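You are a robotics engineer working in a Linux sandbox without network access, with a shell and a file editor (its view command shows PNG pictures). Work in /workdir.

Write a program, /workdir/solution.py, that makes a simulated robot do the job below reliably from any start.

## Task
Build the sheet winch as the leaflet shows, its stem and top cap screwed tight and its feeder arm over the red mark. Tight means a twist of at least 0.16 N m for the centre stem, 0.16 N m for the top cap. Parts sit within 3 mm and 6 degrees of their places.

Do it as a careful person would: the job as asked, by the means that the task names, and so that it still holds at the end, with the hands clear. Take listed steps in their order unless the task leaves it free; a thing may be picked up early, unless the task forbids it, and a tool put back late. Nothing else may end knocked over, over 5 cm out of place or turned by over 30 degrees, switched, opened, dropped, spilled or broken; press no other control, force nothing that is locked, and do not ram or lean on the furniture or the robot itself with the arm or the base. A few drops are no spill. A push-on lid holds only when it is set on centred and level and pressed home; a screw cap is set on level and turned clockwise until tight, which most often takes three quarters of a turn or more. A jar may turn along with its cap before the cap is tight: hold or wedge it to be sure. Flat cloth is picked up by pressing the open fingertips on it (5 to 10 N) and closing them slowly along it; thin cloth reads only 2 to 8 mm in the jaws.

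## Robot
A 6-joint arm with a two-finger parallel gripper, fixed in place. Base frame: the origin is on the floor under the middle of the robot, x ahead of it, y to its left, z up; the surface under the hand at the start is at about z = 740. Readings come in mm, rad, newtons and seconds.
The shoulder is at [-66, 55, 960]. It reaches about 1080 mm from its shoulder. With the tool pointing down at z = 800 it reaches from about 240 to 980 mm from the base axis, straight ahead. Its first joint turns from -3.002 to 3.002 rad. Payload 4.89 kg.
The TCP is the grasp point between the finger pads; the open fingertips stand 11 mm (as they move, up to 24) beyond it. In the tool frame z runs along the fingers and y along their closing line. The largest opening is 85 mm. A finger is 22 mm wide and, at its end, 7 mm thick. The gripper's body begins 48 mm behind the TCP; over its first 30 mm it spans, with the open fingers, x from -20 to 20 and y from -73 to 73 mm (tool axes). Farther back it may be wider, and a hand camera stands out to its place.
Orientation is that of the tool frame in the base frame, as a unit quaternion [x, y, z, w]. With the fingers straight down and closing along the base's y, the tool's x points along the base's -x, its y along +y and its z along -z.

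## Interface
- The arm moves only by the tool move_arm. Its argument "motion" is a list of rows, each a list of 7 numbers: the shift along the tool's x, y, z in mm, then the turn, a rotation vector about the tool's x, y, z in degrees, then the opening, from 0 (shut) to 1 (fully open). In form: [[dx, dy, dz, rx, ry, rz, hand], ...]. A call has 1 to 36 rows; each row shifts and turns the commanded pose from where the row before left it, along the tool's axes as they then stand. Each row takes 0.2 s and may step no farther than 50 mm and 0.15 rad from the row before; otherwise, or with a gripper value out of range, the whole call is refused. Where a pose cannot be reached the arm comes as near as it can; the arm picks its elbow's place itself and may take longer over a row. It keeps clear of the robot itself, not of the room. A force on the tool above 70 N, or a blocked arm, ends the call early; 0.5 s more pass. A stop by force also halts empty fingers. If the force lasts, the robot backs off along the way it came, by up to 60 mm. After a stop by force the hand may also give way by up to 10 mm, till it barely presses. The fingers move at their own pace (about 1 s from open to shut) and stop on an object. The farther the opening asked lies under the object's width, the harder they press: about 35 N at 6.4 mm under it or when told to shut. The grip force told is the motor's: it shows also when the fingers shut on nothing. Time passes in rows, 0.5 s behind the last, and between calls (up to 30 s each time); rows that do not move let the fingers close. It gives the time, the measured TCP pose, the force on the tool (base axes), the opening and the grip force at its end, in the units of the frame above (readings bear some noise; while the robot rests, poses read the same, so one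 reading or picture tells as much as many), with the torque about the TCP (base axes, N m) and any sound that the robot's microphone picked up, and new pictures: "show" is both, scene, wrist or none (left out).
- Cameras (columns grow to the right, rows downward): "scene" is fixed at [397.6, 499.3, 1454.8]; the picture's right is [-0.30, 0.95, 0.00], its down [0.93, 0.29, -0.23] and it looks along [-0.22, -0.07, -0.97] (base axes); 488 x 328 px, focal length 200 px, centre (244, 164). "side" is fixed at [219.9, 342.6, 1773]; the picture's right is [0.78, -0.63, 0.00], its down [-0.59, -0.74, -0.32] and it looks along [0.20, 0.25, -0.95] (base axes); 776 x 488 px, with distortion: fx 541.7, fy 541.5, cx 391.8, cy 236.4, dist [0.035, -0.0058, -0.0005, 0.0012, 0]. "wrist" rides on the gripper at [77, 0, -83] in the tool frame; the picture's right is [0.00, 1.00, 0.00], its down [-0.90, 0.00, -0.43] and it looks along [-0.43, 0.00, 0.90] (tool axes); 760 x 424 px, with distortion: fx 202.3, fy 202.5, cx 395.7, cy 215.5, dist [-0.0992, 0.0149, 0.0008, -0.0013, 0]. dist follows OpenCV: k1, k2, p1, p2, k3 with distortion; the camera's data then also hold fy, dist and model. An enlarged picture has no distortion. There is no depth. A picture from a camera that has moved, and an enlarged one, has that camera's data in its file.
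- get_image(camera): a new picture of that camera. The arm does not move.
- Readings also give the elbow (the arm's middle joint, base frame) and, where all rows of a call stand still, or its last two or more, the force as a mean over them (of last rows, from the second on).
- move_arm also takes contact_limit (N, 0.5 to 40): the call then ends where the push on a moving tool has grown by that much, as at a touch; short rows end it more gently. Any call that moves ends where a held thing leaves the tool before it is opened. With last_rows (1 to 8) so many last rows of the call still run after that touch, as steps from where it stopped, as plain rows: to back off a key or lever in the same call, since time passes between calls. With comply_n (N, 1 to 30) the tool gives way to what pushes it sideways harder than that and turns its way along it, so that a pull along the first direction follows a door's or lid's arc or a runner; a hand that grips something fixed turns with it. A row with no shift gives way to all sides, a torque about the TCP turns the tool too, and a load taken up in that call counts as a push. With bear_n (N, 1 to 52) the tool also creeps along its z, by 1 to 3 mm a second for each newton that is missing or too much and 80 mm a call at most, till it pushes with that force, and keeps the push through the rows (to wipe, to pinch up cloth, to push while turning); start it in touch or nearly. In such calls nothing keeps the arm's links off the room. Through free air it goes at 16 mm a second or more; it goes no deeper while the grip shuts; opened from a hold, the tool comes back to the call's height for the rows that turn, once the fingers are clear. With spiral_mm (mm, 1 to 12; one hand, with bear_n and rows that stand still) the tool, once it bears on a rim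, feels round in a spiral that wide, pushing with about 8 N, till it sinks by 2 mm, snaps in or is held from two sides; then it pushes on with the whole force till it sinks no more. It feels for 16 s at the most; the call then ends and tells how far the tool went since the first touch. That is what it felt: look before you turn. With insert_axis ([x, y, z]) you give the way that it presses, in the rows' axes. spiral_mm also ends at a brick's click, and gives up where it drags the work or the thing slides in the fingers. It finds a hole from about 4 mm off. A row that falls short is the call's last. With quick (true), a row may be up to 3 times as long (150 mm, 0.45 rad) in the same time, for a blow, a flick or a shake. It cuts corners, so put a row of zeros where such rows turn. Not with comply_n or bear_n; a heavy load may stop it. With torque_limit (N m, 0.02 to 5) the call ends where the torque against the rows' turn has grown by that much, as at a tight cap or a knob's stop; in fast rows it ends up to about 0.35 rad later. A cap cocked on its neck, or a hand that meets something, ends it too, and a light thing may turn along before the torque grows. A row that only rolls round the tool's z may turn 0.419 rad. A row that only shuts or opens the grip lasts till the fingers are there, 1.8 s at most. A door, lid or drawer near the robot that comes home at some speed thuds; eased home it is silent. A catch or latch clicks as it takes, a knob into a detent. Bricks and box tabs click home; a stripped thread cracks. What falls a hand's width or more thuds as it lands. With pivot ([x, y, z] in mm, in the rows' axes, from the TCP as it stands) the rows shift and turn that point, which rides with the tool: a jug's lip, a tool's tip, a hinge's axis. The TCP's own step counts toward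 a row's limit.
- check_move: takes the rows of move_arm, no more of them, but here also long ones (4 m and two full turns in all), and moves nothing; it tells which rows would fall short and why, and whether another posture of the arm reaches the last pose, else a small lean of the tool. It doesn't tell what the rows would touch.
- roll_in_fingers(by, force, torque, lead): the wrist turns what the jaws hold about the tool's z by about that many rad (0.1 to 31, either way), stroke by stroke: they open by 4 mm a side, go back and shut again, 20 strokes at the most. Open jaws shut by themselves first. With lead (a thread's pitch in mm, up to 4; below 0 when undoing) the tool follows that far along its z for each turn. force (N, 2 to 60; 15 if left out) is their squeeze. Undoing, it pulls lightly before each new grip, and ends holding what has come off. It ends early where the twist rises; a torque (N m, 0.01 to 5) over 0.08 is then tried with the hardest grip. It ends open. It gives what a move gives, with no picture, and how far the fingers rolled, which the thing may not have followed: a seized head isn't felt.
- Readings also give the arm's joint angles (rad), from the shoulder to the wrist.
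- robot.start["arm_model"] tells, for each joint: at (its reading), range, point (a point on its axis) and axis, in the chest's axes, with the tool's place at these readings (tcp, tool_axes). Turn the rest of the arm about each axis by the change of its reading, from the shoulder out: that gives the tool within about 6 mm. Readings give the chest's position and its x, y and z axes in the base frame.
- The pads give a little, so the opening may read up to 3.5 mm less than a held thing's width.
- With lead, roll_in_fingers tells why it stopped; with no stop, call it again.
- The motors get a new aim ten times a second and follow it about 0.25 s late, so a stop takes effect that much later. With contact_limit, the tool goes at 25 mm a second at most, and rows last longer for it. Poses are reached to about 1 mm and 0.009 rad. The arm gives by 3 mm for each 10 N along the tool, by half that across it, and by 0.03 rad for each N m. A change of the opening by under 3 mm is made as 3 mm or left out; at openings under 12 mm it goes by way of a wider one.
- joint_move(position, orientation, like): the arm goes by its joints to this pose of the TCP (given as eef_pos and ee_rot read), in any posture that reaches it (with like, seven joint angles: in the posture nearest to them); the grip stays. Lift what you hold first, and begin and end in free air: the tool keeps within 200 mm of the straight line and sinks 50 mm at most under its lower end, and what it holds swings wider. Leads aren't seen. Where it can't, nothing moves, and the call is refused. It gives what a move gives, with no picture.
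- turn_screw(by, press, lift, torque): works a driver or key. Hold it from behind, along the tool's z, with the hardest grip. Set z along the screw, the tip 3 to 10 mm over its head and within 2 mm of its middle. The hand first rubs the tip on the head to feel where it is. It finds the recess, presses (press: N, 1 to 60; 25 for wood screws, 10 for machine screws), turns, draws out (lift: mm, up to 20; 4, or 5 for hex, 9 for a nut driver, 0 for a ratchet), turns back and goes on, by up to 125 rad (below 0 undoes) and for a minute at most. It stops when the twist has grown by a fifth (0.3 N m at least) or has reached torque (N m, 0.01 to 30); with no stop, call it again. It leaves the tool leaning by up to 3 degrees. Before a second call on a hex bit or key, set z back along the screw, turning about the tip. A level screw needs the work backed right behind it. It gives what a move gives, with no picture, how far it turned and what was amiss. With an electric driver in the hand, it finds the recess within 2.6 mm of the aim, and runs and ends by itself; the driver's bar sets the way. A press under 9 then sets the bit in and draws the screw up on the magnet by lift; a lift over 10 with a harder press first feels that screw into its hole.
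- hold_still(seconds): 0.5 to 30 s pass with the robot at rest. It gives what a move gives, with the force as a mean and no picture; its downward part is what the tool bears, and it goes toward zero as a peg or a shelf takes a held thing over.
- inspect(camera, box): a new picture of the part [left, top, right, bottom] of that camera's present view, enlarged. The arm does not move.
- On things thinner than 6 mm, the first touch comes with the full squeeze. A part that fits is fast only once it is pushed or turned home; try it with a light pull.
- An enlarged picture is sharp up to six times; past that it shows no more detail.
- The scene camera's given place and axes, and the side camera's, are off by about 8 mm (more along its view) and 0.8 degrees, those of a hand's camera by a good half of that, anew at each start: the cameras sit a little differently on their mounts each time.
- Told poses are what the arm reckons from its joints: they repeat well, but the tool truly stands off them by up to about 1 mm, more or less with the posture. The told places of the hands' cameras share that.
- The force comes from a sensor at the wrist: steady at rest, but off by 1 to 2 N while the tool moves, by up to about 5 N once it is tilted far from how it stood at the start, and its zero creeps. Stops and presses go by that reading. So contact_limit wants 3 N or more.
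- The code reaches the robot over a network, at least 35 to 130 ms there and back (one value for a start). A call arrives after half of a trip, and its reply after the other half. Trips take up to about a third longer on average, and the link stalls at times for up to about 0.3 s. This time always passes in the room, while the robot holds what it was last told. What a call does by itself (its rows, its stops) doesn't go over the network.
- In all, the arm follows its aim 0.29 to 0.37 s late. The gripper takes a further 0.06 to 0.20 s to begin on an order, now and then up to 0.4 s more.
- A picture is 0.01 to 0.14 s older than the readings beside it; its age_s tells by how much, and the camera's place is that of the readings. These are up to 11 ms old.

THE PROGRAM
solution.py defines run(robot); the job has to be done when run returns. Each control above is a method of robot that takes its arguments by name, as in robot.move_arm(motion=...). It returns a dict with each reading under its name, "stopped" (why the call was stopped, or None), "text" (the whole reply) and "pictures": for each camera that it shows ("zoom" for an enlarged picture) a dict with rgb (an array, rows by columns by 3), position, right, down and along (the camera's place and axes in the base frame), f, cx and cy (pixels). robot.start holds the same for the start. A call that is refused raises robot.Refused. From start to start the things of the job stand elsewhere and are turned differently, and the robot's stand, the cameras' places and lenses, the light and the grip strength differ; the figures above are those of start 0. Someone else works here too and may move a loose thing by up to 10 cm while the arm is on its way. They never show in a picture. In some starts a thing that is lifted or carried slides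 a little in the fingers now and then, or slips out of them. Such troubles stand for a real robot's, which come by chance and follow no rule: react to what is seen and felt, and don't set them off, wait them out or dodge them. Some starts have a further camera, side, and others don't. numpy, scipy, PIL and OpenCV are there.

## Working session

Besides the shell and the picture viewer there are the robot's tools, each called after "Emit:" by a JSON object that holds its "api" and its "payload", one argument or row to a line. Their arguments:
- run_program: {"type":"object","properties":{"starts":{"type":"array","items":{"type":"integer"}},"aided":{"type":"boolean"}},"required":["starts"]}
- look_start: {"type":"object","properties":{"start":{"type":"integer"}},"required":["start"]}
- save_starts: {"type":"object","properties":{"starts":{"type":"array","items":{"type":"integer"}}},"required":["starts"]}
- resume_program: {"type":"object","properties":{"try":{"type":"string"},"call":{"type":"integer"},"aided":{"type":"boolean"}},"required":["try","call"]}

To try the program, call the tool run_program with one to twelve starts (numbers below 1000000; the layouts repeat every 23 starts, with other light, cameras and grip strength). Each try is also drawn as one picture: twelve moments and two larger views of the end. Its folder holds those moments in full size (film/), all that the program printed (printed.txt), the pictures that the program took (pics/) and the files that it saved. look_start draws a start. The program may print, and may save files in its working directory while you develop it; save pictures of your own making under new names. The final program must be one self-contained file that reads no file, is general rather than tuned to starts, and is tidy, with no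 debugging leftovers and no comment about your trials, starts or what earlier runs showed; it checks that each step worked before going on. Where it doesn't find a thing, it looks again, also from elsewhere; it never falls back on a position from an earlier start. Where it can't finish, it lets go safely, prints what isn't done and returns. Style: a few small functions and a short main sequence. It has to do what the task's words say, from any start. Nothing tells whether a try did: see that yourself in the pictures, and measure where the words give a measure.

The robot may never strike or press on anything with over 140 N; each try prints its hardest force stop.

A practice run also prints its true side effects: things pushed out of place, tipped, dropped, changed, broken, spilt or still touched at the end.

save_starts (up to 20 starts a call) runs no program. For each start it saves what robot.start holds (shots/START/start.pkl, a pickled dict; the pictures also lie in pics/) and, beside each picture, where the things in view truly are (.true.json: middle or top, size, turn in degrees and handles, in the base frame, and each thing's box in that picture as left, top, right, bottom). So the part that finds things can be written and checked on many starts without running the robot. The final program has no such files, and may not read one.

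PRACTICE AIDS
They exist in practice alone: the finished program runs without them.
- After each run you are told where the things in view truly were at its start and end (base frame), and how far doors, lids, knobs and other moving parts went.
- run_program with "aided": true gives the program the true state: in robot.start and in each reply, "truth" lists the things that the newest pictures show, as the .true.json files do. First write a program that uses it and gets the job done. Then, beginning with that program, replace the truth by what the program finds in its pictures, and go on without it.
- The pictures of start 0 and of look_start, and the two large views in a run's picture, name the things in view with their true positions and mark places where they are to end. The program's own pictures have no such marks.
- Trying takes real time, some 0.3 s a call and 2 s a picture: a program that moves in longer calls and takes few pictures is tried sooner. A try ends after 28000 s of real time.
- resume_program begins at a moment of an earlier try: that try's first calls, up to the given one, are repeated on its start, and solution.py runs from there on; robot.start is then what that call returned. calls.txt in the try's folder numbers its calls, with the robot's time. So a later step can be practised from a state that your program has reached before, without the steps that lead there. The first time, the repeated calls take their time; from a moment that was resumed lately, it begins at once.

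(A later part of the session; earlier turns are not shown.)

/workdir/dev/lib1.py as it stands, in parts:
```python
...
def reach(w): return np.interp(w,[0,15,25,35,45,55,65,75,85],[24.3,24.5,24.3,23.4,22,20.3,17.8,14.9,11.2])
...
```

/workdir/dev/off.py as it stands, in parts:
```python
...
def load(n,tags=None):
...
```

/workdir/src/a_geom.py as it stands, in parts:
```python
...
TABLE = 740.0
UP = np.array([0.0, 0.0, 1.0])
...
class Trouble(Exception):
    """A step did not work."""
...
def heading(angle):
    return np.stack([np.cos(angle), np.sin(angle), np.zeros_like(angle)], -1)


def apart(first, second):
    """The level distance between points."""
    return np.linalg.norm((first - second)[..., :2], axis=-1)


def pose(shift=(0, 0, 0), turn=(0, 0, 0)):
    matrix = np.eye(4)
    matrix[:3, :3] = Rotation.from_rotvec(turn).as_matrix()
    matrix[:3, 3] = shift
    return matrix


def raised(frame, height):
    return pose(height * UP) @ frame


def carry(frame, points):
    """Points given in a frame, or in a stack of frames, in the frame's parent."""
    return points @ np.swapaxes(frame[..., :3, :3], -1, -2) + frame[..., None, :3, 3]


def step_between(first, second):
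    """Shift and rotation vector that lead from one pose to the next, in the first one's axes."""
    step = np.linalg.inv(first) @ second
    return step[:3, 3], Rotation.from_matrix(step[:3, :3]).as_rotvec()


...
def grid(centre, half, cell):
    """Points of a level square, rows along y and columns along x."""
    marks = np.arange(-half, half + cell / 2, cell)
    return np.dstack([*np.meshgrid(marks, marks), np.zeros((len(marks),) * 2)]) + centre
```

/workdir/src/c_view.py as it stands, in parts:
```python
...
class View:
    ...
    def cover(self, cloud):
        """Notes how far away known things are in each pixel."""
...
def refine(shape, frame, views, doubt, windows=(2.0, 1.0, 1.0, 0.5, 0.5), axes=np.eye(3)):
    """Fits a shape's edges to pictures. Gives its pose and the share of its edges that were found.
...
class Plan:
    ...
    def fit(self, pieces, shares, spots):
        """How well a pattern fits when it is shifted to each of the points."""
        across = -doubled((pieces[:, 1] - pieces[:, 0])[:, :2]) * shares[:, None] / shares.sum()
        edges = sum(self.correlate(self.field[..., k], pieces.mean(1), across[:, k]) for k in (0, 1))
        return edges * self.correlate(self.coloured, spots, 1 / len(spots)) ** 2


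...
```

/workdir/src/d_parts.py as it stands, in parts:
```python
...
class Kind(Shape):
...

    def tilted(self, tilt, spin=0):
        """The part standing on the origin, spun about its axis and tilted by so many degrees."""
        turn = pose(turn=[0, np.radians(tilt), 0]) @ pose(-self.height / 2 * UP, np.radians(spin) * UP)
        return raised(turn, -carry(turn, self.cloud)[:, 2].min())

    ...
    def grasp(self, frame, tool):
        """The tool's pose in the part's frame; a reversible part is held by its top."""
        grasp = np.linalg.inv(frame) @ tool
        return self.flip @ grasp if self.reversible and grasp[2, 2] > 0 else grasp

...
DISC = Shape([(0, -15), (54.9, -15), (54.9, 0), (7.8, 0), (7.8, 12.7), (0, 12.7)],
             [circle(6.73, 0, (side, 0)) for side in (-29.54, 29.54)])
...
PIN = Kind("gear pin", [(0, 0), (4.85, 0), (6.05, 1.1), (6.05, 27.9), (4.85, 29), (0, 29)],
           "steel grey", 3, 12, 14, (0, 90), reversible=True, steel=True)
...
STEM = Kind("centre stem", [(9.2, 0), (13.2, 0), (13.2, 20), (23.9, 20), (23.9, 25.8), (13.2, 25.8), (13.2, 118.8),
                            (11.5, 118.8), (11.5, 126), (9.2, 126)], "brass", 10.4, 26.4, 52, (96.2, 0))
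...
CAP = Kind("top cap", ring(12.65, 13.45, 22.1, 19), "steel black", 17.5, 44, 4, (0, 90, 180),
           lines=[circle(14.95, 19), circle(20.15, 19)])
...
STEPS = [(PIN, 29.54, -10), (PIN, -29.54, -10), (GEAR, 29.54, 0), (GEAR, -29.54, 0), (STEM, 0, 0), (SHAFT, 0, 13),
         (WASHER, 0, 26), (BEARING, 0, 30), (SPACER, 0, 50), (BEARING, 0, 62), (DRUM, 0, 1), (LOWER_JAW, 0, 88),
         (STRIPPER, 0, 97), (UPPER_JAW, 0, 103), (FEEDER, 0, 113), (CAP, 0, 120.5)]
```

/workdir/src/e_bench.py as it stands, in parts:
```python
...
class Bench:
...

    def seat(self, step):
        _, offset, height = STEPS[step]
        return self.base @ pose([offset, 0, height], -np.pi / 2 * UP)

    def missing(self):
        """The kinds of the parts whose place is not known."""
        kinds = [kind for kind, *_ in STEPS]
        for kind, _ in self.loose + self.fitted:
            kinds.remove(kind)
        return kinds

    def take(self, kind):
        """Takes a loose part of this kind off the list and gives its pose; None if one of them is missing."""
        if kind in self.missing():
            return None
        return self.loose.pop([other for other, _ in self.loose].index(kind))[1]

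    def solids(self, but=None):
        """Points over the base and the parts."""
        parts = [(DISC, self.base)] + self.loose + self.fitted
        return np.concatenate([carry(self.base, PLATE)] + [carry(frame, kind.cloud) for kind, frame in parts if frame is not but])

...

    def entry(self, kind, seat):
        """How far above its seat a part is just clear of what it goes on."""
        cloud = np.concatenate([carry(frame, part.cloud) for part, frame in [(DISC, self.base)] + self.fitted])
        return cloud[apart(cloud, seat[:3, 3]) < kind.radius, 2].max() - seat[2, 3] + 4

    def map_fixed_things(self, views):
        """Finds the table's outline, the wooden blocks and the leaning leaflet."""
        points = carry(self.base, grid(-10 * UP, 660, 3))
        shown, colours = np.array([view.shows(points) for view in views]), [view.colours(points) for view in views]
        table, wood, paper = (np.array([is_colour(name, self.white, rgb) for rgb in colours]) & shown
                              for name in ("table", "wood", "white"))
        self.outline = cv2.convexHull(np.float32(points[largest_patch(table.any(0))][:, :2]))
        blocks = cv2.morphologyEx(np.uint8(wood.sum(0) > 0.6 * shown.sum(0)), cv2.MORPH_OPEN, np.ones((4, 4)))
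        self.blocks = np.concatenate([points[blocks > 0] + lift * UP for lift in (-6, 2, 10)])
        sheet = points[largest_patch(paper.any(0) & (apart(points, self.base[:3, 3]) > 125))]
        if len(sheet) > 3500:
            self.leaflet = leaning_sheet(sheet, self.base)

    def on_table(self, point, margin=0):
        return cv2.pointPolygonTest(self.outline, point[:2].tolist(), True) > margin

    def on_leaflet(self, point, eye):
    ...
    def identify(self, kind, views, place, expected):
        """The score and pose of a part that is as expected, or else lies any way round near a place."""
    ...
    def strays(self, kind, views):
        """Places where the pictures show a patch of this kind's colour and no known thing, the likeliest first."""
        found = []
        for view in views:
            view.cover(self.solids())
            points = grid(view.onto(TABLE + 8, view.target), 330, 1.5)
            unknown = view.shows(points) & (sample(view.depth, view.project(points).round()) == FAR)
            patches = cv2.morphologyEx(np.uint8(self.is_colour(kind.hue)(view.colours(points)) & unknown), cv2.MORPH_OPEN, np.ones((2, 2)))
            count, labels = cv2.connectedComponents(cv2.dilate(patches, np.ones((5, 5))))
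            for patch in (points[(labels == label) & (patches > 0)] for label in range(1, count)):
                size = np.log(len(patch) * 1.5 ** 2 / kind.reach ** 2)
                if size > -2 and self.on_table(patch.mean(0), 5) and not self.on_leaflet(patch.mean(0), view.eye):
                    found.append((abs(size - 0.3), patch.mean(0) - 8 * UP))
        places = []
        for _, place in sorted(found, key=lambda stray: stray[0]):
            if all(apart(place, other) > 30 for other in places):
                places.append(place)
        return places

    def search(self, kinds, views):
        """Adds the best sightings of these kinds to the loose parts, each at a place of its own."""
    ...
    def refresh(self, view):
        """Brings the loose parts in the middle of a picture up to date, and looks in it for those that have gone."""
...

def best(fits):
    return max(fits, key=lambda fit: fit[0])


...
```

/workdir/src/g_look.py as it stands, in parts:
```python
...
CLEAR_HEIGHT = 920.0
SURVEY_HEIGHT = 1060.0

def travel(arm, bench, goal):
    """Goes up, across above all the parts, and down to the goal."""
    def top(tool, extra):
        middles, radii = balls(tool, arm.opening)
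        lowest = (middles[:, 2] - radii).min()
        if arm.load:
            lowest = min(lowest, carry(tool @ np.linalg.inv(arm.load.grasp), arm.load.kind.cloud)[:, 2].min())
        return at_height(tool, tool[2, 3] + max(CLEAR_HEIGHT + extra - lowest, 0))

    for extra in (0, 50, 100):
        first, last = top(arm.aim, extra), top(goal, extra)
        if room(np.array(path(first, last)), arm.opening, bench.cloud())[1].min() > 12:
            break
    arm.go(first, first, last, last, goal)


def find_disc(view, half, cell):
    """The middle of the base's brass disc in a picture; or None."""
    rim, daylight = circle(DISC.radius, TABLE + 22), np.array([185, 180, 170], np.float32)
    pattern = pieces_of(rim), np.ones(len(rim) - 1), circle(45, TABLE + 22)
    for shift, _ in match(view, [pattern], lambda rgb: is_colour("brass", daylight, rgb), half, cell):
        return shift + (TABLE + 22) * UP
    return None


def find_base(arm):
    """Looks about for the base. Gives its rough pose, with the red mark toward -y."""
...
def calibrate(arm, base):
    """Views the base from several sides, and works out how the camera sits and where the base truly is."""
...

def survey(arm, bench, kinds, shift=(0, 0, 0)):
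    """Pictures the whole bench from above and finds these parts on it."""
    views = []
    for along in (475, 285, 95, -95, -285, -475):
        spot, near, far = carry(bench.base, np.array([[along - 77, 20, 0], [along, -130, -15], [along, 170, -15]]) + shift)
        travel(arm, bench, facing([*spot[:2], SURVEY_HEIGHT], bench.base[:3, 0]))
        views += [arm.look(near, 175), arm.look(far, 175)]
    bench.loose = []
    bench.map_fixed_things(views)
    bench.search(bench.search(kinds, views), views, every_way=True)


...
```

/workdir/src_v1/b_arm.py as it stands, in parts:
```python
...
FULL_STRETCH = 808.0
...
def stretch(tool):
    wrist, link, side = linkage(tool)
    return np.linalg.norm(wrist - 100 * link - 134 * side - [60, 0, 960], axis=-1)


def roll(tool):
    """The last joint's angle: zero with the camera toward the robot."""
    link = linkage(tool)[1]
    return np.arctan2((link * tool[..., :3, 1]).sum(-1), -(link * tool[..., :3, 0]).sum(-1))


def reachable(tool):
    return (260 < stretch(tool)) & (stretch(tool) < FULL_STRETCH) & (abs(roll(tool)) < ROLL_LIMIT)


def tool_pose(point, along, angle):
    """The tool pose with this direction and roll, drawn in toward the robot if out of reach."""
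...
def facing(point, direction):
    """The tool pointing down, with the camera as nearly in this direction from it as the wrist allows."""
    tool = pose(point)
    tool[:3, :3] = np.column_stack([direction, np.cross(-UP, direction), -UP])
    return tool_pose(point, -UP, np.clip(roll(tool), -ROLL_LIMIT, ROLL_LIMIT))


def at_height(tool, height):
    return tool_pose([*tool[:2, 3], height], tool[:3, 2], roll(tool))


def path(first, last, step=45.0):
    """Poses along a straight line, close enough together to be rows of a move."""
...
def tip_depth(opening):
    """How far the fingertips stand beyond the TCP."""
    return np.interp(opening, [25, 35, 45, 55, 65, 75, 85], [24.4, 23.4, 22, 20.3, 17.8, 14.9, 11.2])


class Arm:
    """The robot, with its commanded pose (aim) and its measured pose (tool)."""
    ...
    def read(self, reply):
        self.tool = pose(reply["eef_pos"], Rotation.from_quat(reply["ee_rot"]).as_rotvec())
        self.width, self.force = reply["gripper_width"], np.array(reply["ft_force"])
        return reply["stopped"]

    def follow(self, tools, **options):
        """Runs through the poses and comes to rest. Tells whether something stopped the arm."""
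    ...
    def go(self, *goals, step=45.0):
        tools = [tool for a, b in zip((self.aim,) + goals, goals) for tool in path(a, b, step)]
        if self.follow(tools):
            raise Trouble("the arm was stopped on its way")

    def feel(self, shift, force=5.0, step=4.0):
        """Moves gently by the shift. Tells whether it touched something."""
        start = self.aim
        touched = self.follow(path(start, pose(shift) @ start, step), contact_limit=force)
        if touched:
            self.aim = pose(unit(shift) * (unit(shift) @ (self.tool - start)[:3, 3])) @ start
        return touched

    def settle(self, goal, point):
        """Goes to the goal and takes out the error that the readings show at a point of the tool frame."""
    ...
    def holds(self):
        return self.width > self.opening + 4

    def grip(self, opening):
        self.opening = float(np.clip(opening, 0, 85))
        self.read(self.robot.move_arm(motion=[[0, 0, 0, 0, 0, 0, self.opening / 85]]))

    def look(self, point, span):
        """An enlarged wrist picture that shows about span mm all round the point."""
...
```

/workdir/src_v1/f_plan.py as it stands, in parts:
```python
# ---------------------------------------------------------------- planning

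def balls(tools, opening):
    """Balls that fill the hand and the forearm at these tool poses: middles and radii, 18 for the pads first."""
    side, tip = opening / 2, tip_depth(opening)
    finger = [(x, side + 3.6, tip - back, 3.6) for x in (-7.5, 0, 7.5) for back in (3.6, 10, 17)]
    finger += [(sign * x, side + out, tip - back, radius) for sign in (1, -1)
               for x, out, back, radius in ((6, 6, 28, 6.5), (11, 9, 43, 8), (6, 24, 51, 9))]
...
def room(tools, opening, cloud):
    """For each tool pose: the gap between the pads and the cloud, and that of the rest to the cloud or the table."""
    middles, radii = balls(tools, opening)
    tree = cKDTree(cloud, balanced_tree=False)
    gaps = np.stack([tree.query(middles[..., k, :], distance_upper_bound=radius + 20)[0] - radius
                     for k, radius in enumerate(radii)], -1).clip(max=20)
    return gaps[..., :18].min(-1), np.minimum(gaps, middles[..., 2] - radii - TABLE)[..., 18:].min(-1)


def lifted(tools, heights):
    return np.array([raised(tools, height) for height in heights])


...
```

```bash
cd /workdir && python - <<'EOF'
s=open('src/e_bench.py').read()
a=s.index('    def seat(self'); b=s.index('    def missing')
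s=s[:a]+s[b:]
a=s.index('    def entry(self'); b=s.index('    def map_fixed')
s=s[:a]+s[b:]
s=s.replace('''    def on_table(self, point, margin=0):
        return cv2.pointPolygonTest(self.outline, point[:2].tolist(), True) > margin
''','''    def on_table(self, point, margin=10):
        """Whether a point is over the part of the table that the arm may reach."""
        return np.hypot(*point[:2]) < 1100 and cv2.pointPolygonTest(self.outline, point[:2].tolist(), True) > margin
''').replace("self.on_table(patch.mean(0), 5)","self.on_table(patch.mean(0))")
s=s.replace('''def best(fits):''','''class Step:
    """A step of the leaflet: the kind of part, its seat, and how far above that it is clear of what it goes on."""

    def __init__(self, bench, kind, offset, height):
        self.kind, self.seat = kind, bench.base @ pose([offset, 0, height], -np.pi / 2 * UP)
        cloud = np.concatenate([carry(frame, part.cloud) for part, frame in [(DISC, bench.base)] + bench.fitted])
        self.entry = cloud[apart(cloud, self.seat[:3, 3]) < kind.radius, 2].max() - self.seat[2, 3] + 4
        self.tight, self.bumps = False, np.zeros((0, 3))

    def is_seated(self, frame, slack):
        """Whether a part at this pose is on the seat, and no more than slack above it."""
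        shift, upright = self.kind.middle(frame) - self.kind.middle(self.seat), frame[2, 2]
        turned = self.kind.keyed and frame[:3, 0] @ self.seat[:3, 0] < np.cos(0.08)
        level = (abs(upright) if self.kind.reversible else upright) > np.cos(0.12)
        return level and not turned and np.hypot(*shift[:2]) < 3 and -4 < shift[2] < slack


def best(fits):''')
open('src/e_bench.py','w').write(s)

s=open('src/d_parts.py').read()
s=s.replace('''    def tilted(self''','''    def lays(self):
        """The tilts to put the part down at, the best first. A flat part tips over from the steep ones."""
        if self.height > 4 * self.radius:
            return [max(self.tilts)]
        return [0, 35, 60, 70, 180] if self.height < self.radius / 2 else list(self.tilts)

    def tilted(self''')
open('src/d_parts.py','w').write(s)

s=open('src/f_plan.py').read()
s=s[:s.index('def lifted')]+'''def lowest(tools, opening):
    """The height of the hand's lowest point at these tool poses."""
    middles, radii = balls(tools, opening)
    return (middles[..., 2] - radii).min(-1)


def lifted(tools, heights):
    return np.array([raised(tools, height) for height in heights])


def slant(grasp):
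    """The angle in degrees between the tool and a held part's axis: zero from above, 180 from below."""
    return np.degrees(np.arctan2(grasp[..., 2, 0], -grasp[..., 2, 2]))


def pinches(kind):
    """Tool poses that pinch a part from its top's side, in the part's frame, and how good they are."""
    spins = np.array([pose(turn=np.radians(angle) * UP) for angle in range(0, 360, 5 if kind.keyed else 10)])
    tools, merits = [], []
    for lean in sorted({sign * lean for lean in LEANS for sign in (1, -1)}):
        offset, depth = np.clip(lean / 3, -7, 7), 8 * (abs(lean) > 70)
        pinch = pose(turn=[0, np.radians(180 + lean), 0]) @ pose([offset, 0, depth - tip_depth(kind.width)])
        for slide in (0, 12, 24, -10) if kind is STEM else (0, 2, 4, -3, -6):
            height = kind.grip + slide + (11 - abs(offset)) * abs(np.sin(np.radians(lean)))
            tools.extend(spins @ raised(pinch, height))
            merits.extend([-10 * (lean > 40) - 6 * abs(slide) / np.sqrt(kind.height)] * len(spins))
    return np.array(tools), np.array(merits)


def grasp_options(kind, frame):
    """Tool poses that pinch a part with the pads level and clear of the table, and how good they are."""
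    (tools, merits), tip = pinches(kind), tip_depth(kind.width)
    ends = [frame, frame @ kind.flip] if kind.height < 100 else [frame]
    tools, merits = np.concatenate([end @ tools for end in ends]), np.tile(merits, len(ends))
    corners = np.array([(x, y * (kind.width / 2 + 3), tip) for x in (-11, 11) for y in (-1, 1)])
    tools[:, 2, 3] += np.maximum(TABLE + 0.8 - carry(tools, corners)[..., 2].min(1), 0)
    x, _, z = carry(np.linalg.inv(tools) @ frame, np.arange(*kind.waist, 0.5)[:, None] * UP).T
    touch = 0.5 * ((abs(x) < 10.5) & (z < tip - 0.2) & (z > tip - 36)).sum(0)
    leaning = np.maximum(abs(slant(tools)), abs(slant(kind.grasp(frame, tools))))
    good = (touch >= 2.5) & (tools[:, 2, 2] < -0.4) & (abs(tools[:, 2, 1]) < 0.25) & reachable(lifted(tools, (0, 45))).all(0)
    return tools[good], (merits - 0.4 * leaning + np.minimum(touch, 8) - 20 * abs(tools[:, 2, 1]))[good]


def ranked_grasps(cloud, kind, frame):
    """The grasps of a part that leave room for the hand, best first, as (tool pose, opening)."""
    (tools, merits), ranked = grasp_options(kind, frame), []
    cloud = cloud[apart(cloud, frame[:3, 3]) < 500]
    for margin in (14, 7) if len(tools) else ():
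        opening = min(kind.width + margin, 85)
        pads, rest = room(lifted(tools, (0, 4, 30, 70, 120)), opening, cloud)
        fits = (pads.min(0) > 0) & (rest.min(0) > 3) & (np.minimum(*room(tools, opening, carry(frame, kind.cloud))) > 0.5)
        worth = merits + 0.5 * margin + 3 * np.minimum(pads[1:].min(0), 7) + 0.6 * rest.min(0) - abs(roll(tools))
        ranked += [(worth[k], tools[k], opening) for k in np.flatnonzero(fits)]
    return [grasp[1:] for grasp in sorted(ranked, key=lambda grasp: -grasp[0])]


def plan_seating(cloud, step, grasp, present_roll):
    """How a held part is best turned on its seat, and how far above it the hand has to let go; or None."""
    kind, lifts = step.kind, np.arange(0, step.entry + 20, 3)
    frames = np.array([step.seat @ pose(turn=np.radians(angle) * UP) for angle in range(0, 360, 360 if kind.keyed else 15)])
    frames = frames[reachable(lifted(frames @ grasp, (0, step.entry + 20))).all(0)]
    if not len(frames) or abs(slant(grasp)) > STEEPEST:
        return None
    pads, rest = room(lifted(frames @ grasp, lifts), min(kind.width + 8, 85), cloud)
    free = np.minimum.accumulate(((pads > -0.5) & (rest > 3))[::-1])[::-1]
    stops, each, rolls = np.minimum((~free).sum(0), len(lifts) - 3), np.arange(len(frames)), roll(frames @ grasp)
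    worth = (2 * np.minimum(pads[stops + 2, each], 8) + 0.3 * rest[stops, each] - lifts[stops]
             - abs(rolls - present_roll) - 5 * (abs(rolls) > 2.6))
    choice = worth.argmax()
    return (frames[choice], lifts[stops[choice]]) if lifts[stops[choice]] < step.entry - 9 else None


def seating_grasp(cloud, step, frame, grasps):
    """The best of these grasps from which the part can go on its seat; or None."""
    grasps = [grasp for grasp in grasps if abs(slant(step.kind.grasp(frame, grasp[0]))) < STEEPEST]
    for tool, opening in grasps[:40]:
        if plan_seating(cloud, step, step.kind.grasp(frame, tool), roll(tool)):
            return tool, opening
    return None


def plan_laying(bench, cloud, step, grasp, tilt):
    """A free place where a held part can be put down at this tilt, and taken again; or None."""
    kind, lean = step.kind, slant(grasp) - np.copysign(tilt, slant(grasp))
    if abs(lean) > STEEPEST:
        return None
    lying = pose(turn=[0, np.radians(180 + lean), 0]) @ np.linalg.inv(grasp)
    lying = pose([*-kind.middle(lying)[:2], TABLE - carry(lying, kind.cloud)[:, 2].min()]) @ lying
    spots = np.array([spot for spot in grid(bench.base[:3, 3] * [1, 1, 0], 320, 25).reshape(-1, 3) if bench.on_table(spot, 90)])
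    gaps = cKDTree(cloud[:, :2]).query(spots[:, :2])[0]
    spots = spots[np.argsort(abs(np.hypot(*spots.T[:2]) - 600) / 10 - np.minimum(gaps, kind.reach + 60))[:20]]
    places = np.array([pose(spot, np.radians(angle) * UP) @ lying for spot in spots for angle in range(0, 360, 30)])
    tools, opening = places @ grasp, min(kind.width + 8, 85)
    fits = (reachable(lifted(tools, (0, 45))).all(0) & (abs(roll(tools)) < 2.6) & (lowest(tools, opening) > TABLE)
            & (np.minimum(*room(tools, opening, cloud)) > 5))
    for place in places[fits][:24]:
        if not 80 < tilt < 120 or seating_grasp(cloud, step, place, ranked_grasps(cloud, kind, place)):
            return place
    return None


def plan_grasp(bench, step, frame):
    """The best grasp from which a part can go on its seat, or else be put down in a better way; or None."""
    kind, cloud = step.kind, np.concatenate([bench.cloud(but=frame), step.bumps])
    grasps = ranked_grasps(cloud, kind, frame)
    direct = seating_grasp(cloud, step, frame, grasps)
    for tilt in kind.lays() if direct is None else ():
        near = [grasp for grasp in grasps if abs(abs(slant(kind.grasp(frame, grasp[0]))) - tilt) < STEEPEST - 6]
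        for tool, opening in near[:12]:
            if plan_laying(bench, cloud, step, kind.grasp(frame, tool), tilt) is not None:
                return tool, opening
    return direct


'''
s=s.replace('''planning

''','''planning

LEANS = (0, 10, 20, 30, 38, 45, 49, 53, 57, 61, 65, 78, 90)
STEEPEST = 60


''',1)
s=s.replace("np.minimum(gaps, middles[..., 2] - radii - TABLE)[..., 18:].min(-1)","np.minimum(gaps, middles[..., 2] - radii - TABLE)[..., 18:].min(-1)")
open('src/f_plan.py','w').write(s)

s=open('src/d_parts.py').read()
s=s.replace('''        return self.flip @ grasp if self.reversible and grasp[2, 2] > 0 else grasp''','''        return np.where(self.reversible & (grasp[..., 2:3, 2:3] > 0), self.flip @ grasp, grasp)''')
open('src/d_parts.py','w').write(s)

s=open('src/g_look.py').read()
a=s.index('def travel'); b=s.index('def find_disc')
s=s[:a]+'''def travel(arm, bench, goal):
    """Goes up, across and down to the goal: above all the parts, but with a load no higher than need be."""
    held = carry(np.linalg.inv(arm.load.grasp), arm.load.kind.cloud[::3]) if arm.load else np.zeros((1, 3))
    cloud = bench.cloud()
    tree = cKDTree(cloud)

    def above(tool, floor):
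        low = min(lowest(tool, arm.opening), carry(tool, held)[:, 2].min())
        return at_height(tool, tool[2, 3] + max(floor - low, 0))

    for floor in np.arange(TABLE + 55 if arm.load else CLEAR_HEIGHT, CLEAR_HEIGHT + 101, 25):
        first, last = above(arm.aim, floor), above(raised(goal, 20 * bool(arm.load)), floor)
        tools = np.array([first] + path(first, last, 15))
        points = carry(tools, held)
        gaps = *room(tools, arm.opening, cloud), tree.query(points, distance_upper_bound=30)[0], points[..., 2] - TABLE - 20
        if min(gap.min() for gap in gaps) > 16:
            break
    arm.go(first, first, last, last, goal)


'''+s[b:]
s=s[:s.index('def survey')]+'''def survey(arm, bench, shift=(0, 0, 0)):
    """Pictures of the whole bench from above."""
    views = []
    for along in (475, 285, 95, -95, -285, -475):
        spot, near, far = carry(bench.base, np.array([[along - 77, 20, 0], [along, -130, -15], [along, 170, -15]]) + shift)
        travel(arm, bench, facing([*spot[:2], SURVEY_HEIGHT], bench.base[:3, 0]))
        views += [arm.look(near, 175), arm.look(far, 175)]
    return views


def lookouts(bench, point):
    """Two tool poses from which the camera sees a point from above and from aside."""
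    options, cloud = [], bench.cloud()
    for angle in (0, 0.75, -0.75, 1.5, -1.5, 2.3, -2.3):
        above = tool_pose([*point[:2], CLEAR_HEIGHT + 30], -UP, angle)
        tools = np.array([above @ pose([aside, 0, 0]) for aside in (-77, 50)])
        excess = max(stretch(tools).max() - FULL_STRETCH, 300 - stretch(tools).min(), 0)
        options.append((min(room(tools, 85, cloud)[1].min(), 15) - excess - abs(angle), tools))
    return [tool_pose(tool[:3, 3], -UP, roll(tool)) for tool in best(options)[1]]


def seek(arm, bench, kind, places):
    """Looks closely at places, each with a pose that is expected there or None, till it finds a part of this kind."""
    for place, expected in places:
        middle, views = place + 8 * UP if expected is None else kind.middle(expected), []
        for tool in lookouts(bench, middle):
            travel(arm, bench, tool)
            views.append(arm.look(middle, kind.reach + 40))
        score, frame = bench.identify(kind, views, place, expected)
        if score > 0.3:
            bench.loose.insert(0, (kind, frame))
            return frame
    return None


def seek_missing(arm, bench, views):
    for kind in bench.missing():
        seek(arm, bench, kind, bench.strays(kind, views)[:3])


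def take_stock(arm, bench):
    """Finds the fixed things and the parts; the small pins last, where nothing else explains the pictures."""
    views = survey(arm, bench)
    bench.map_fixed_things(views)
    bench.search([kind for kind in bench.missing() if kind is not PIN], views)
    bench.search(bench.missing(), views)
    seek_missing(arm, bench, views)


def places(arm, bench, step, expected, view):
    """Where to look for a step's part, the likeliest places first."""
    kind, seat = step.kind, step.seat
    if expected is not None:
        yield np.r_[kind.middle(expected)[:2], carry(expected, kind.cloud)[:, 2].min()], expected
    yield from bench.strays(kind, [view])[:4]
    yield seat[:3, 3], seat
    yield from bench.strays(kind, survey(arm, bench))[:6]
    for spot in carry(bench.base, np.array([(x, y, -15) for x in (-45, 45) for y in (-45, 45)])):
        yield spot, None
    for lift in np.arange(step.entry, 0, -30):
        yield seat[:3, 3] + (lift - 15) * UP, None
    for shift in ((95, 70, 0), (-50, -90, 0)):
        yield from bench.strays(kind, survey(arm, bench, shift))[:6]


def locate(arm, bench, step):
    """The pose of the step's part, fresh from pictures of it and its neighbours. A lost one is sought under the hand first."""
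    expected = bench.take(step.kind)
    middle = np.r_[arm.tool[:2, 3] if expected is None else step.kind.middle(expected)[:2], TABLE + 8]
    travel(arm, bench, lookouts(bench, middle)[0])
    arm.opening = 85
    view = arm.look(middle, 140)
    bench.refresh(view)
    frame = seek(arm, bench, step.kind, places(arm, bench, step, expected, view))
    if frame is None:
        raise Trouble(f"the {step.kind.name} was not found")
    seek_missing(arm, bench, [view])
    return frame


'''
open('src/g_look.py','w').write(s)
s=open('src/e_bench.py').read()
s=s.replace('''            if all(apart(place, other) > 30 for other in places):
                places.append(place)''','''            if all(apart(place, other) > 30 for other, _ in places):
                places.append((place, None))''')
open('src/e_bench.py','w').write(s)
EOF
cat > src/h_work.py <<'EOF'
# ---------------------------------------------------------------- handling the parts

SQUEEZE = 12.0
TWIST = {STEM: 0.28, CAP: 0.22}
THREAD = 7.5
ROUNDS = 16


class Load:
    """A held part: its kind, and the tool's pose in its frame."""

    def __init__(self, kind, grasp):
        self.kind, self.grasp = kind, grasp


def close_on(arm, kind, tool):
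    """Lowers the open fingers gently to the tool pose and shuts them. Tells whether they hold the part."""
    opening = arm.opening
    arm.settle(raised(tool, 40), 20 * UP)
    if arm.feel(-40 * UP, step=5):
        if arm.tool[2, 3] > tool[2, 3] + 4:
            return False
        arm.go(raised(arm.aim, 2))
    arm.grip(kind.width - SQUEEZE)
    if abs(arm.width - kind.width) < 3.5:
        return True
    arm.grip(opening)
    return False


def pick(arm, bench, step, frame, tool, opening):
    """Takes a part with the planned grasp and lifts it."""
    kind, arm.opening = step.kind, opening
    travel(arm, bench, raised(tool, 40))
    view = arm.look(kind.spots(frame).mean(0), (kind.radius if frame[2, 2] > 0.7 else kind.reach) + 25)
    view.cover(bench.solids(but=frame))
    score, seen = bench.score(kind, frame, [view])
    if score < 0.1 or np.linalg.norm(kind.middle(seen) - kind.middle(frame)) > 6:
        raise Trouble(f"the {kind.name} is not where it was")
    shift = pose(((seen - frame) @ np.linalg.inv(frame) @ tool)[:3, 3] * [1, 1, 0])
    if not close_on(arm, kind, shift @ tool):
        step.bumps = np.concatenate([step.bumps, balls(arm.tool, opening)[0][:18]])
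        raise Trouble(f"the fingers did not get hold of the {kind.name}")
    bench.loose = [part for part in bench.loose if part[1] is not frame]
    arm.load = Load(kind, kind.grasp(shift @ frame, arm.tool))
    arm.go(raised(arm.aim, 35), step=12)


def regard(arm):
    """Measures in a picture how the held part sits in the fingers."""
    kind = arm.load.kind
    if not arm.holds():
        raise Trouble(f"the {kind.name} slipped out of the fingers")
    frame, pinch = arm.tool @ np.linalg.inv(arm.load.grasp), arm.tool @ pose((tip_depth(kind.width) - 4) * UP)
    view = arm.look(kind.middle(frame), max(kind.radius, kind.height / 2) + 15)
    starts = [pose(-slide * UP) @ pinch @ pose(turn=[0, pitch, 0]) @ np.linalg.inv(pinch) @ frame
              for slide in (0, 4, 8) for pitch in (0, -0.08, 0.08, -0.2, 0.2)]
    fits = [refine(kind, start, [view], [2, 0.3, 2, 0.005, 0.05, 0.1 * kind.keyed], axes=arm.tool[:3, :3]) for start in starts]
    frame, share = max(fits, key=lambda fit: fit[1] + 0.02 * (fit is fits[0]))
    if share > 0.2:
        arm.load.grasp = np.linalg.inv(frame) @ arm.tool


def release(arm, bench, frame):
    """Lets go of the held part, which is then expected at this pose."""
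    kind, arm.load = arm.load.kind, None
    bench.loose.insert(0, (kind, frame))
    arm.grip(kind.width + 8)


def lay_down(arm, bench, step):
    """Puts the held part down on a free place, as nearly upright as the hand can."""
    regard(arm)
    kind, grasp, cloud = step.kind, arm.load.grasp, bench.cloud()
    for tilt in kind.lays():
        place = plan_laying(bench, cloud, step, grasp, tilt)
        if place is not None:
            travel(arm, bench, raised(place @ grasp, 25))
            arm.feel(-40 * UP, force=4)
            if not arm.holds():
                raise Trouble(f"the {kind.name} slipped out of the fingers")
            return release(arm, bench, place)
    raise Trouble(f"there is no free place to put the {kind.name} down")


def set_on(arm, bench, step):
    """Lowers the held part onto its seat, as far as the hand can follow it, and lets go."""
    kind, entry, cloud = step.kind, step.entry, bench.cloud()
    plan = plan_seating(cloud, step, arm.load.grasp, roll(arm.aim))
    for aside in [np.zeros(3)] * 2 + list(1.3 * heading(np.radians([0, 120, 240, 60, 180, 300]))):
        if plan:
            travel(arm, bench, raised(plan[0] @ arm.load.grasp, entry + 15))
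            regard(arm)
            plan = plan_seating(cloud, step, arm.load.grasp, roll(arm.aim))
        if not plan:
            raise Trouble(f"the {kind.name} has to be taken another way")
        tool, lift = pose(aside) @ plan[0] @ arm.load.grasp, plan[1]
        if np.linalg.norm(step_between(arm.aim, tool)[1]) > 0.15:
            travel(arm, bench, raised(tool, entry + 15))
        arm.settle(raised(tool, entry), np.linalg.inv(arm.load.grasp)[:3, 3])
        arm.feel((lift - entry - 2 * (lift == 0)) * UP, force=6, step=3)
        if not arm.holds():
            raise Trouble(f"the {kind.name} slipped out of the fingers")
        if arm.tool[2, 3] < tool[2, 3] + lift + (THREAD if kind in TWIST else 2.5):
            return release(arm, bench, step.seat)
        arm.go(raised(tool, entry + 15), step=15)
    raise Trouble(f"the {kind.name} would not go on")


def screw(arm, bench, step):
    """Takes a threaded part from above and turns it tight."""
    kind = step.kind
    tool = tool_pose(step.seat[:3, 3] + ((100 if kind is STEM else 9) + tip_depth(kind.width)) * UP, -UP, 0)
    arm.opening = kind.width + 14
    travel(arm, bench, raised(tool, 45))
    arm.settle(raised(tool, 40), 20 * UP)
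    if arm.feel(-40 * UP, step=5):
        raise Trouble(f"the fingers met the {kind.name}")
    for _ in range(4):
        stopped = arm.read(arm.robot.roll_in_fingers(by=20, force=20, torque=TWIST[kind], lead=1.5)) or ""
        arm.aim, arm.opening = arm.tool, min(arm.width, 85)
        if "torque asked" in stopped:
            step.tight, bench.loose[0] = True, (kind, step.seat)
            return
    raise Trouble(f"the {kind.name} did not turn tight")


def free_hand(arm, bench, step):
    if arm.load and arm.holds():
        lay_down(arm, bench, step)
    arm.load = None


def advance(arm, bench, step):
    """Looks where the step's part is and does what is due. Tells whether it was seen to be fitted."""
    free_hand(arm, bench, step)
    kind, frame = step.kind, locate(arm, bench, step)
    if step.is_seated(frame, 3) and (step.tight or kind not in TWIST):
        bench.take(kind)
        bench.fitted.append((kind, step.seat))
        return True
    if kind in TWIST and (step.tight or step.is_seated(frame, THREAD + 1)):
        screw(arm, bench, step)
        return False
    plan = plan_grasp(bench, step, frame)
    if plan is None:
        raise Trouble(f"the hand can't get at the {kind.name}")
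    pick(arm, bench, step, frame, *plan)
    set_on(arm, bench, step)
    return False


def fit_part(arm, bench, step):
    for _ in range(ROUNDS):
        try:
            if advance(arm, bench, step):
                return
        except (Trouble, arm.robot.Refused) as trouble:
            print(f"{trouble}; trying again")
    free_hand(arm, bench, step)
    raise Trouble(f"the {step.kind.name} could not be fitted")


def run(robot):
    arm, done = Arm(robot), 0
    try:
        bench = calibrate(arm, find_base(arm))
        take_stock(arm, bench)
        for step in STEPS:
            fit_part(arm, bench, Step(bench, *step))
            done += 1
        print("The winch is built.")
    except (Trouble, robot.Refused) as trouble:
        print(f"Stopped: {trouble}. Not fitted: {', '.join(kind.name for kind, *_ in STEPS[done:])}.")
    arm.follow(path(arm.aim, at_height(arm.aim, SURVEY_HEIGHT)))
EOF
sed -n '/def take/,/def solids/p' src/e_bench.py
```

```text
    def take(self, kind):
        """Takes a loose part of this kind off the list and gives its pose; None if one of them is missing."""
        if kind in self.missing():
            return None
        return self.loose.pop([other for other, _ in self.loose].index(kind))[1]

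    def solids(self, but=None):
```

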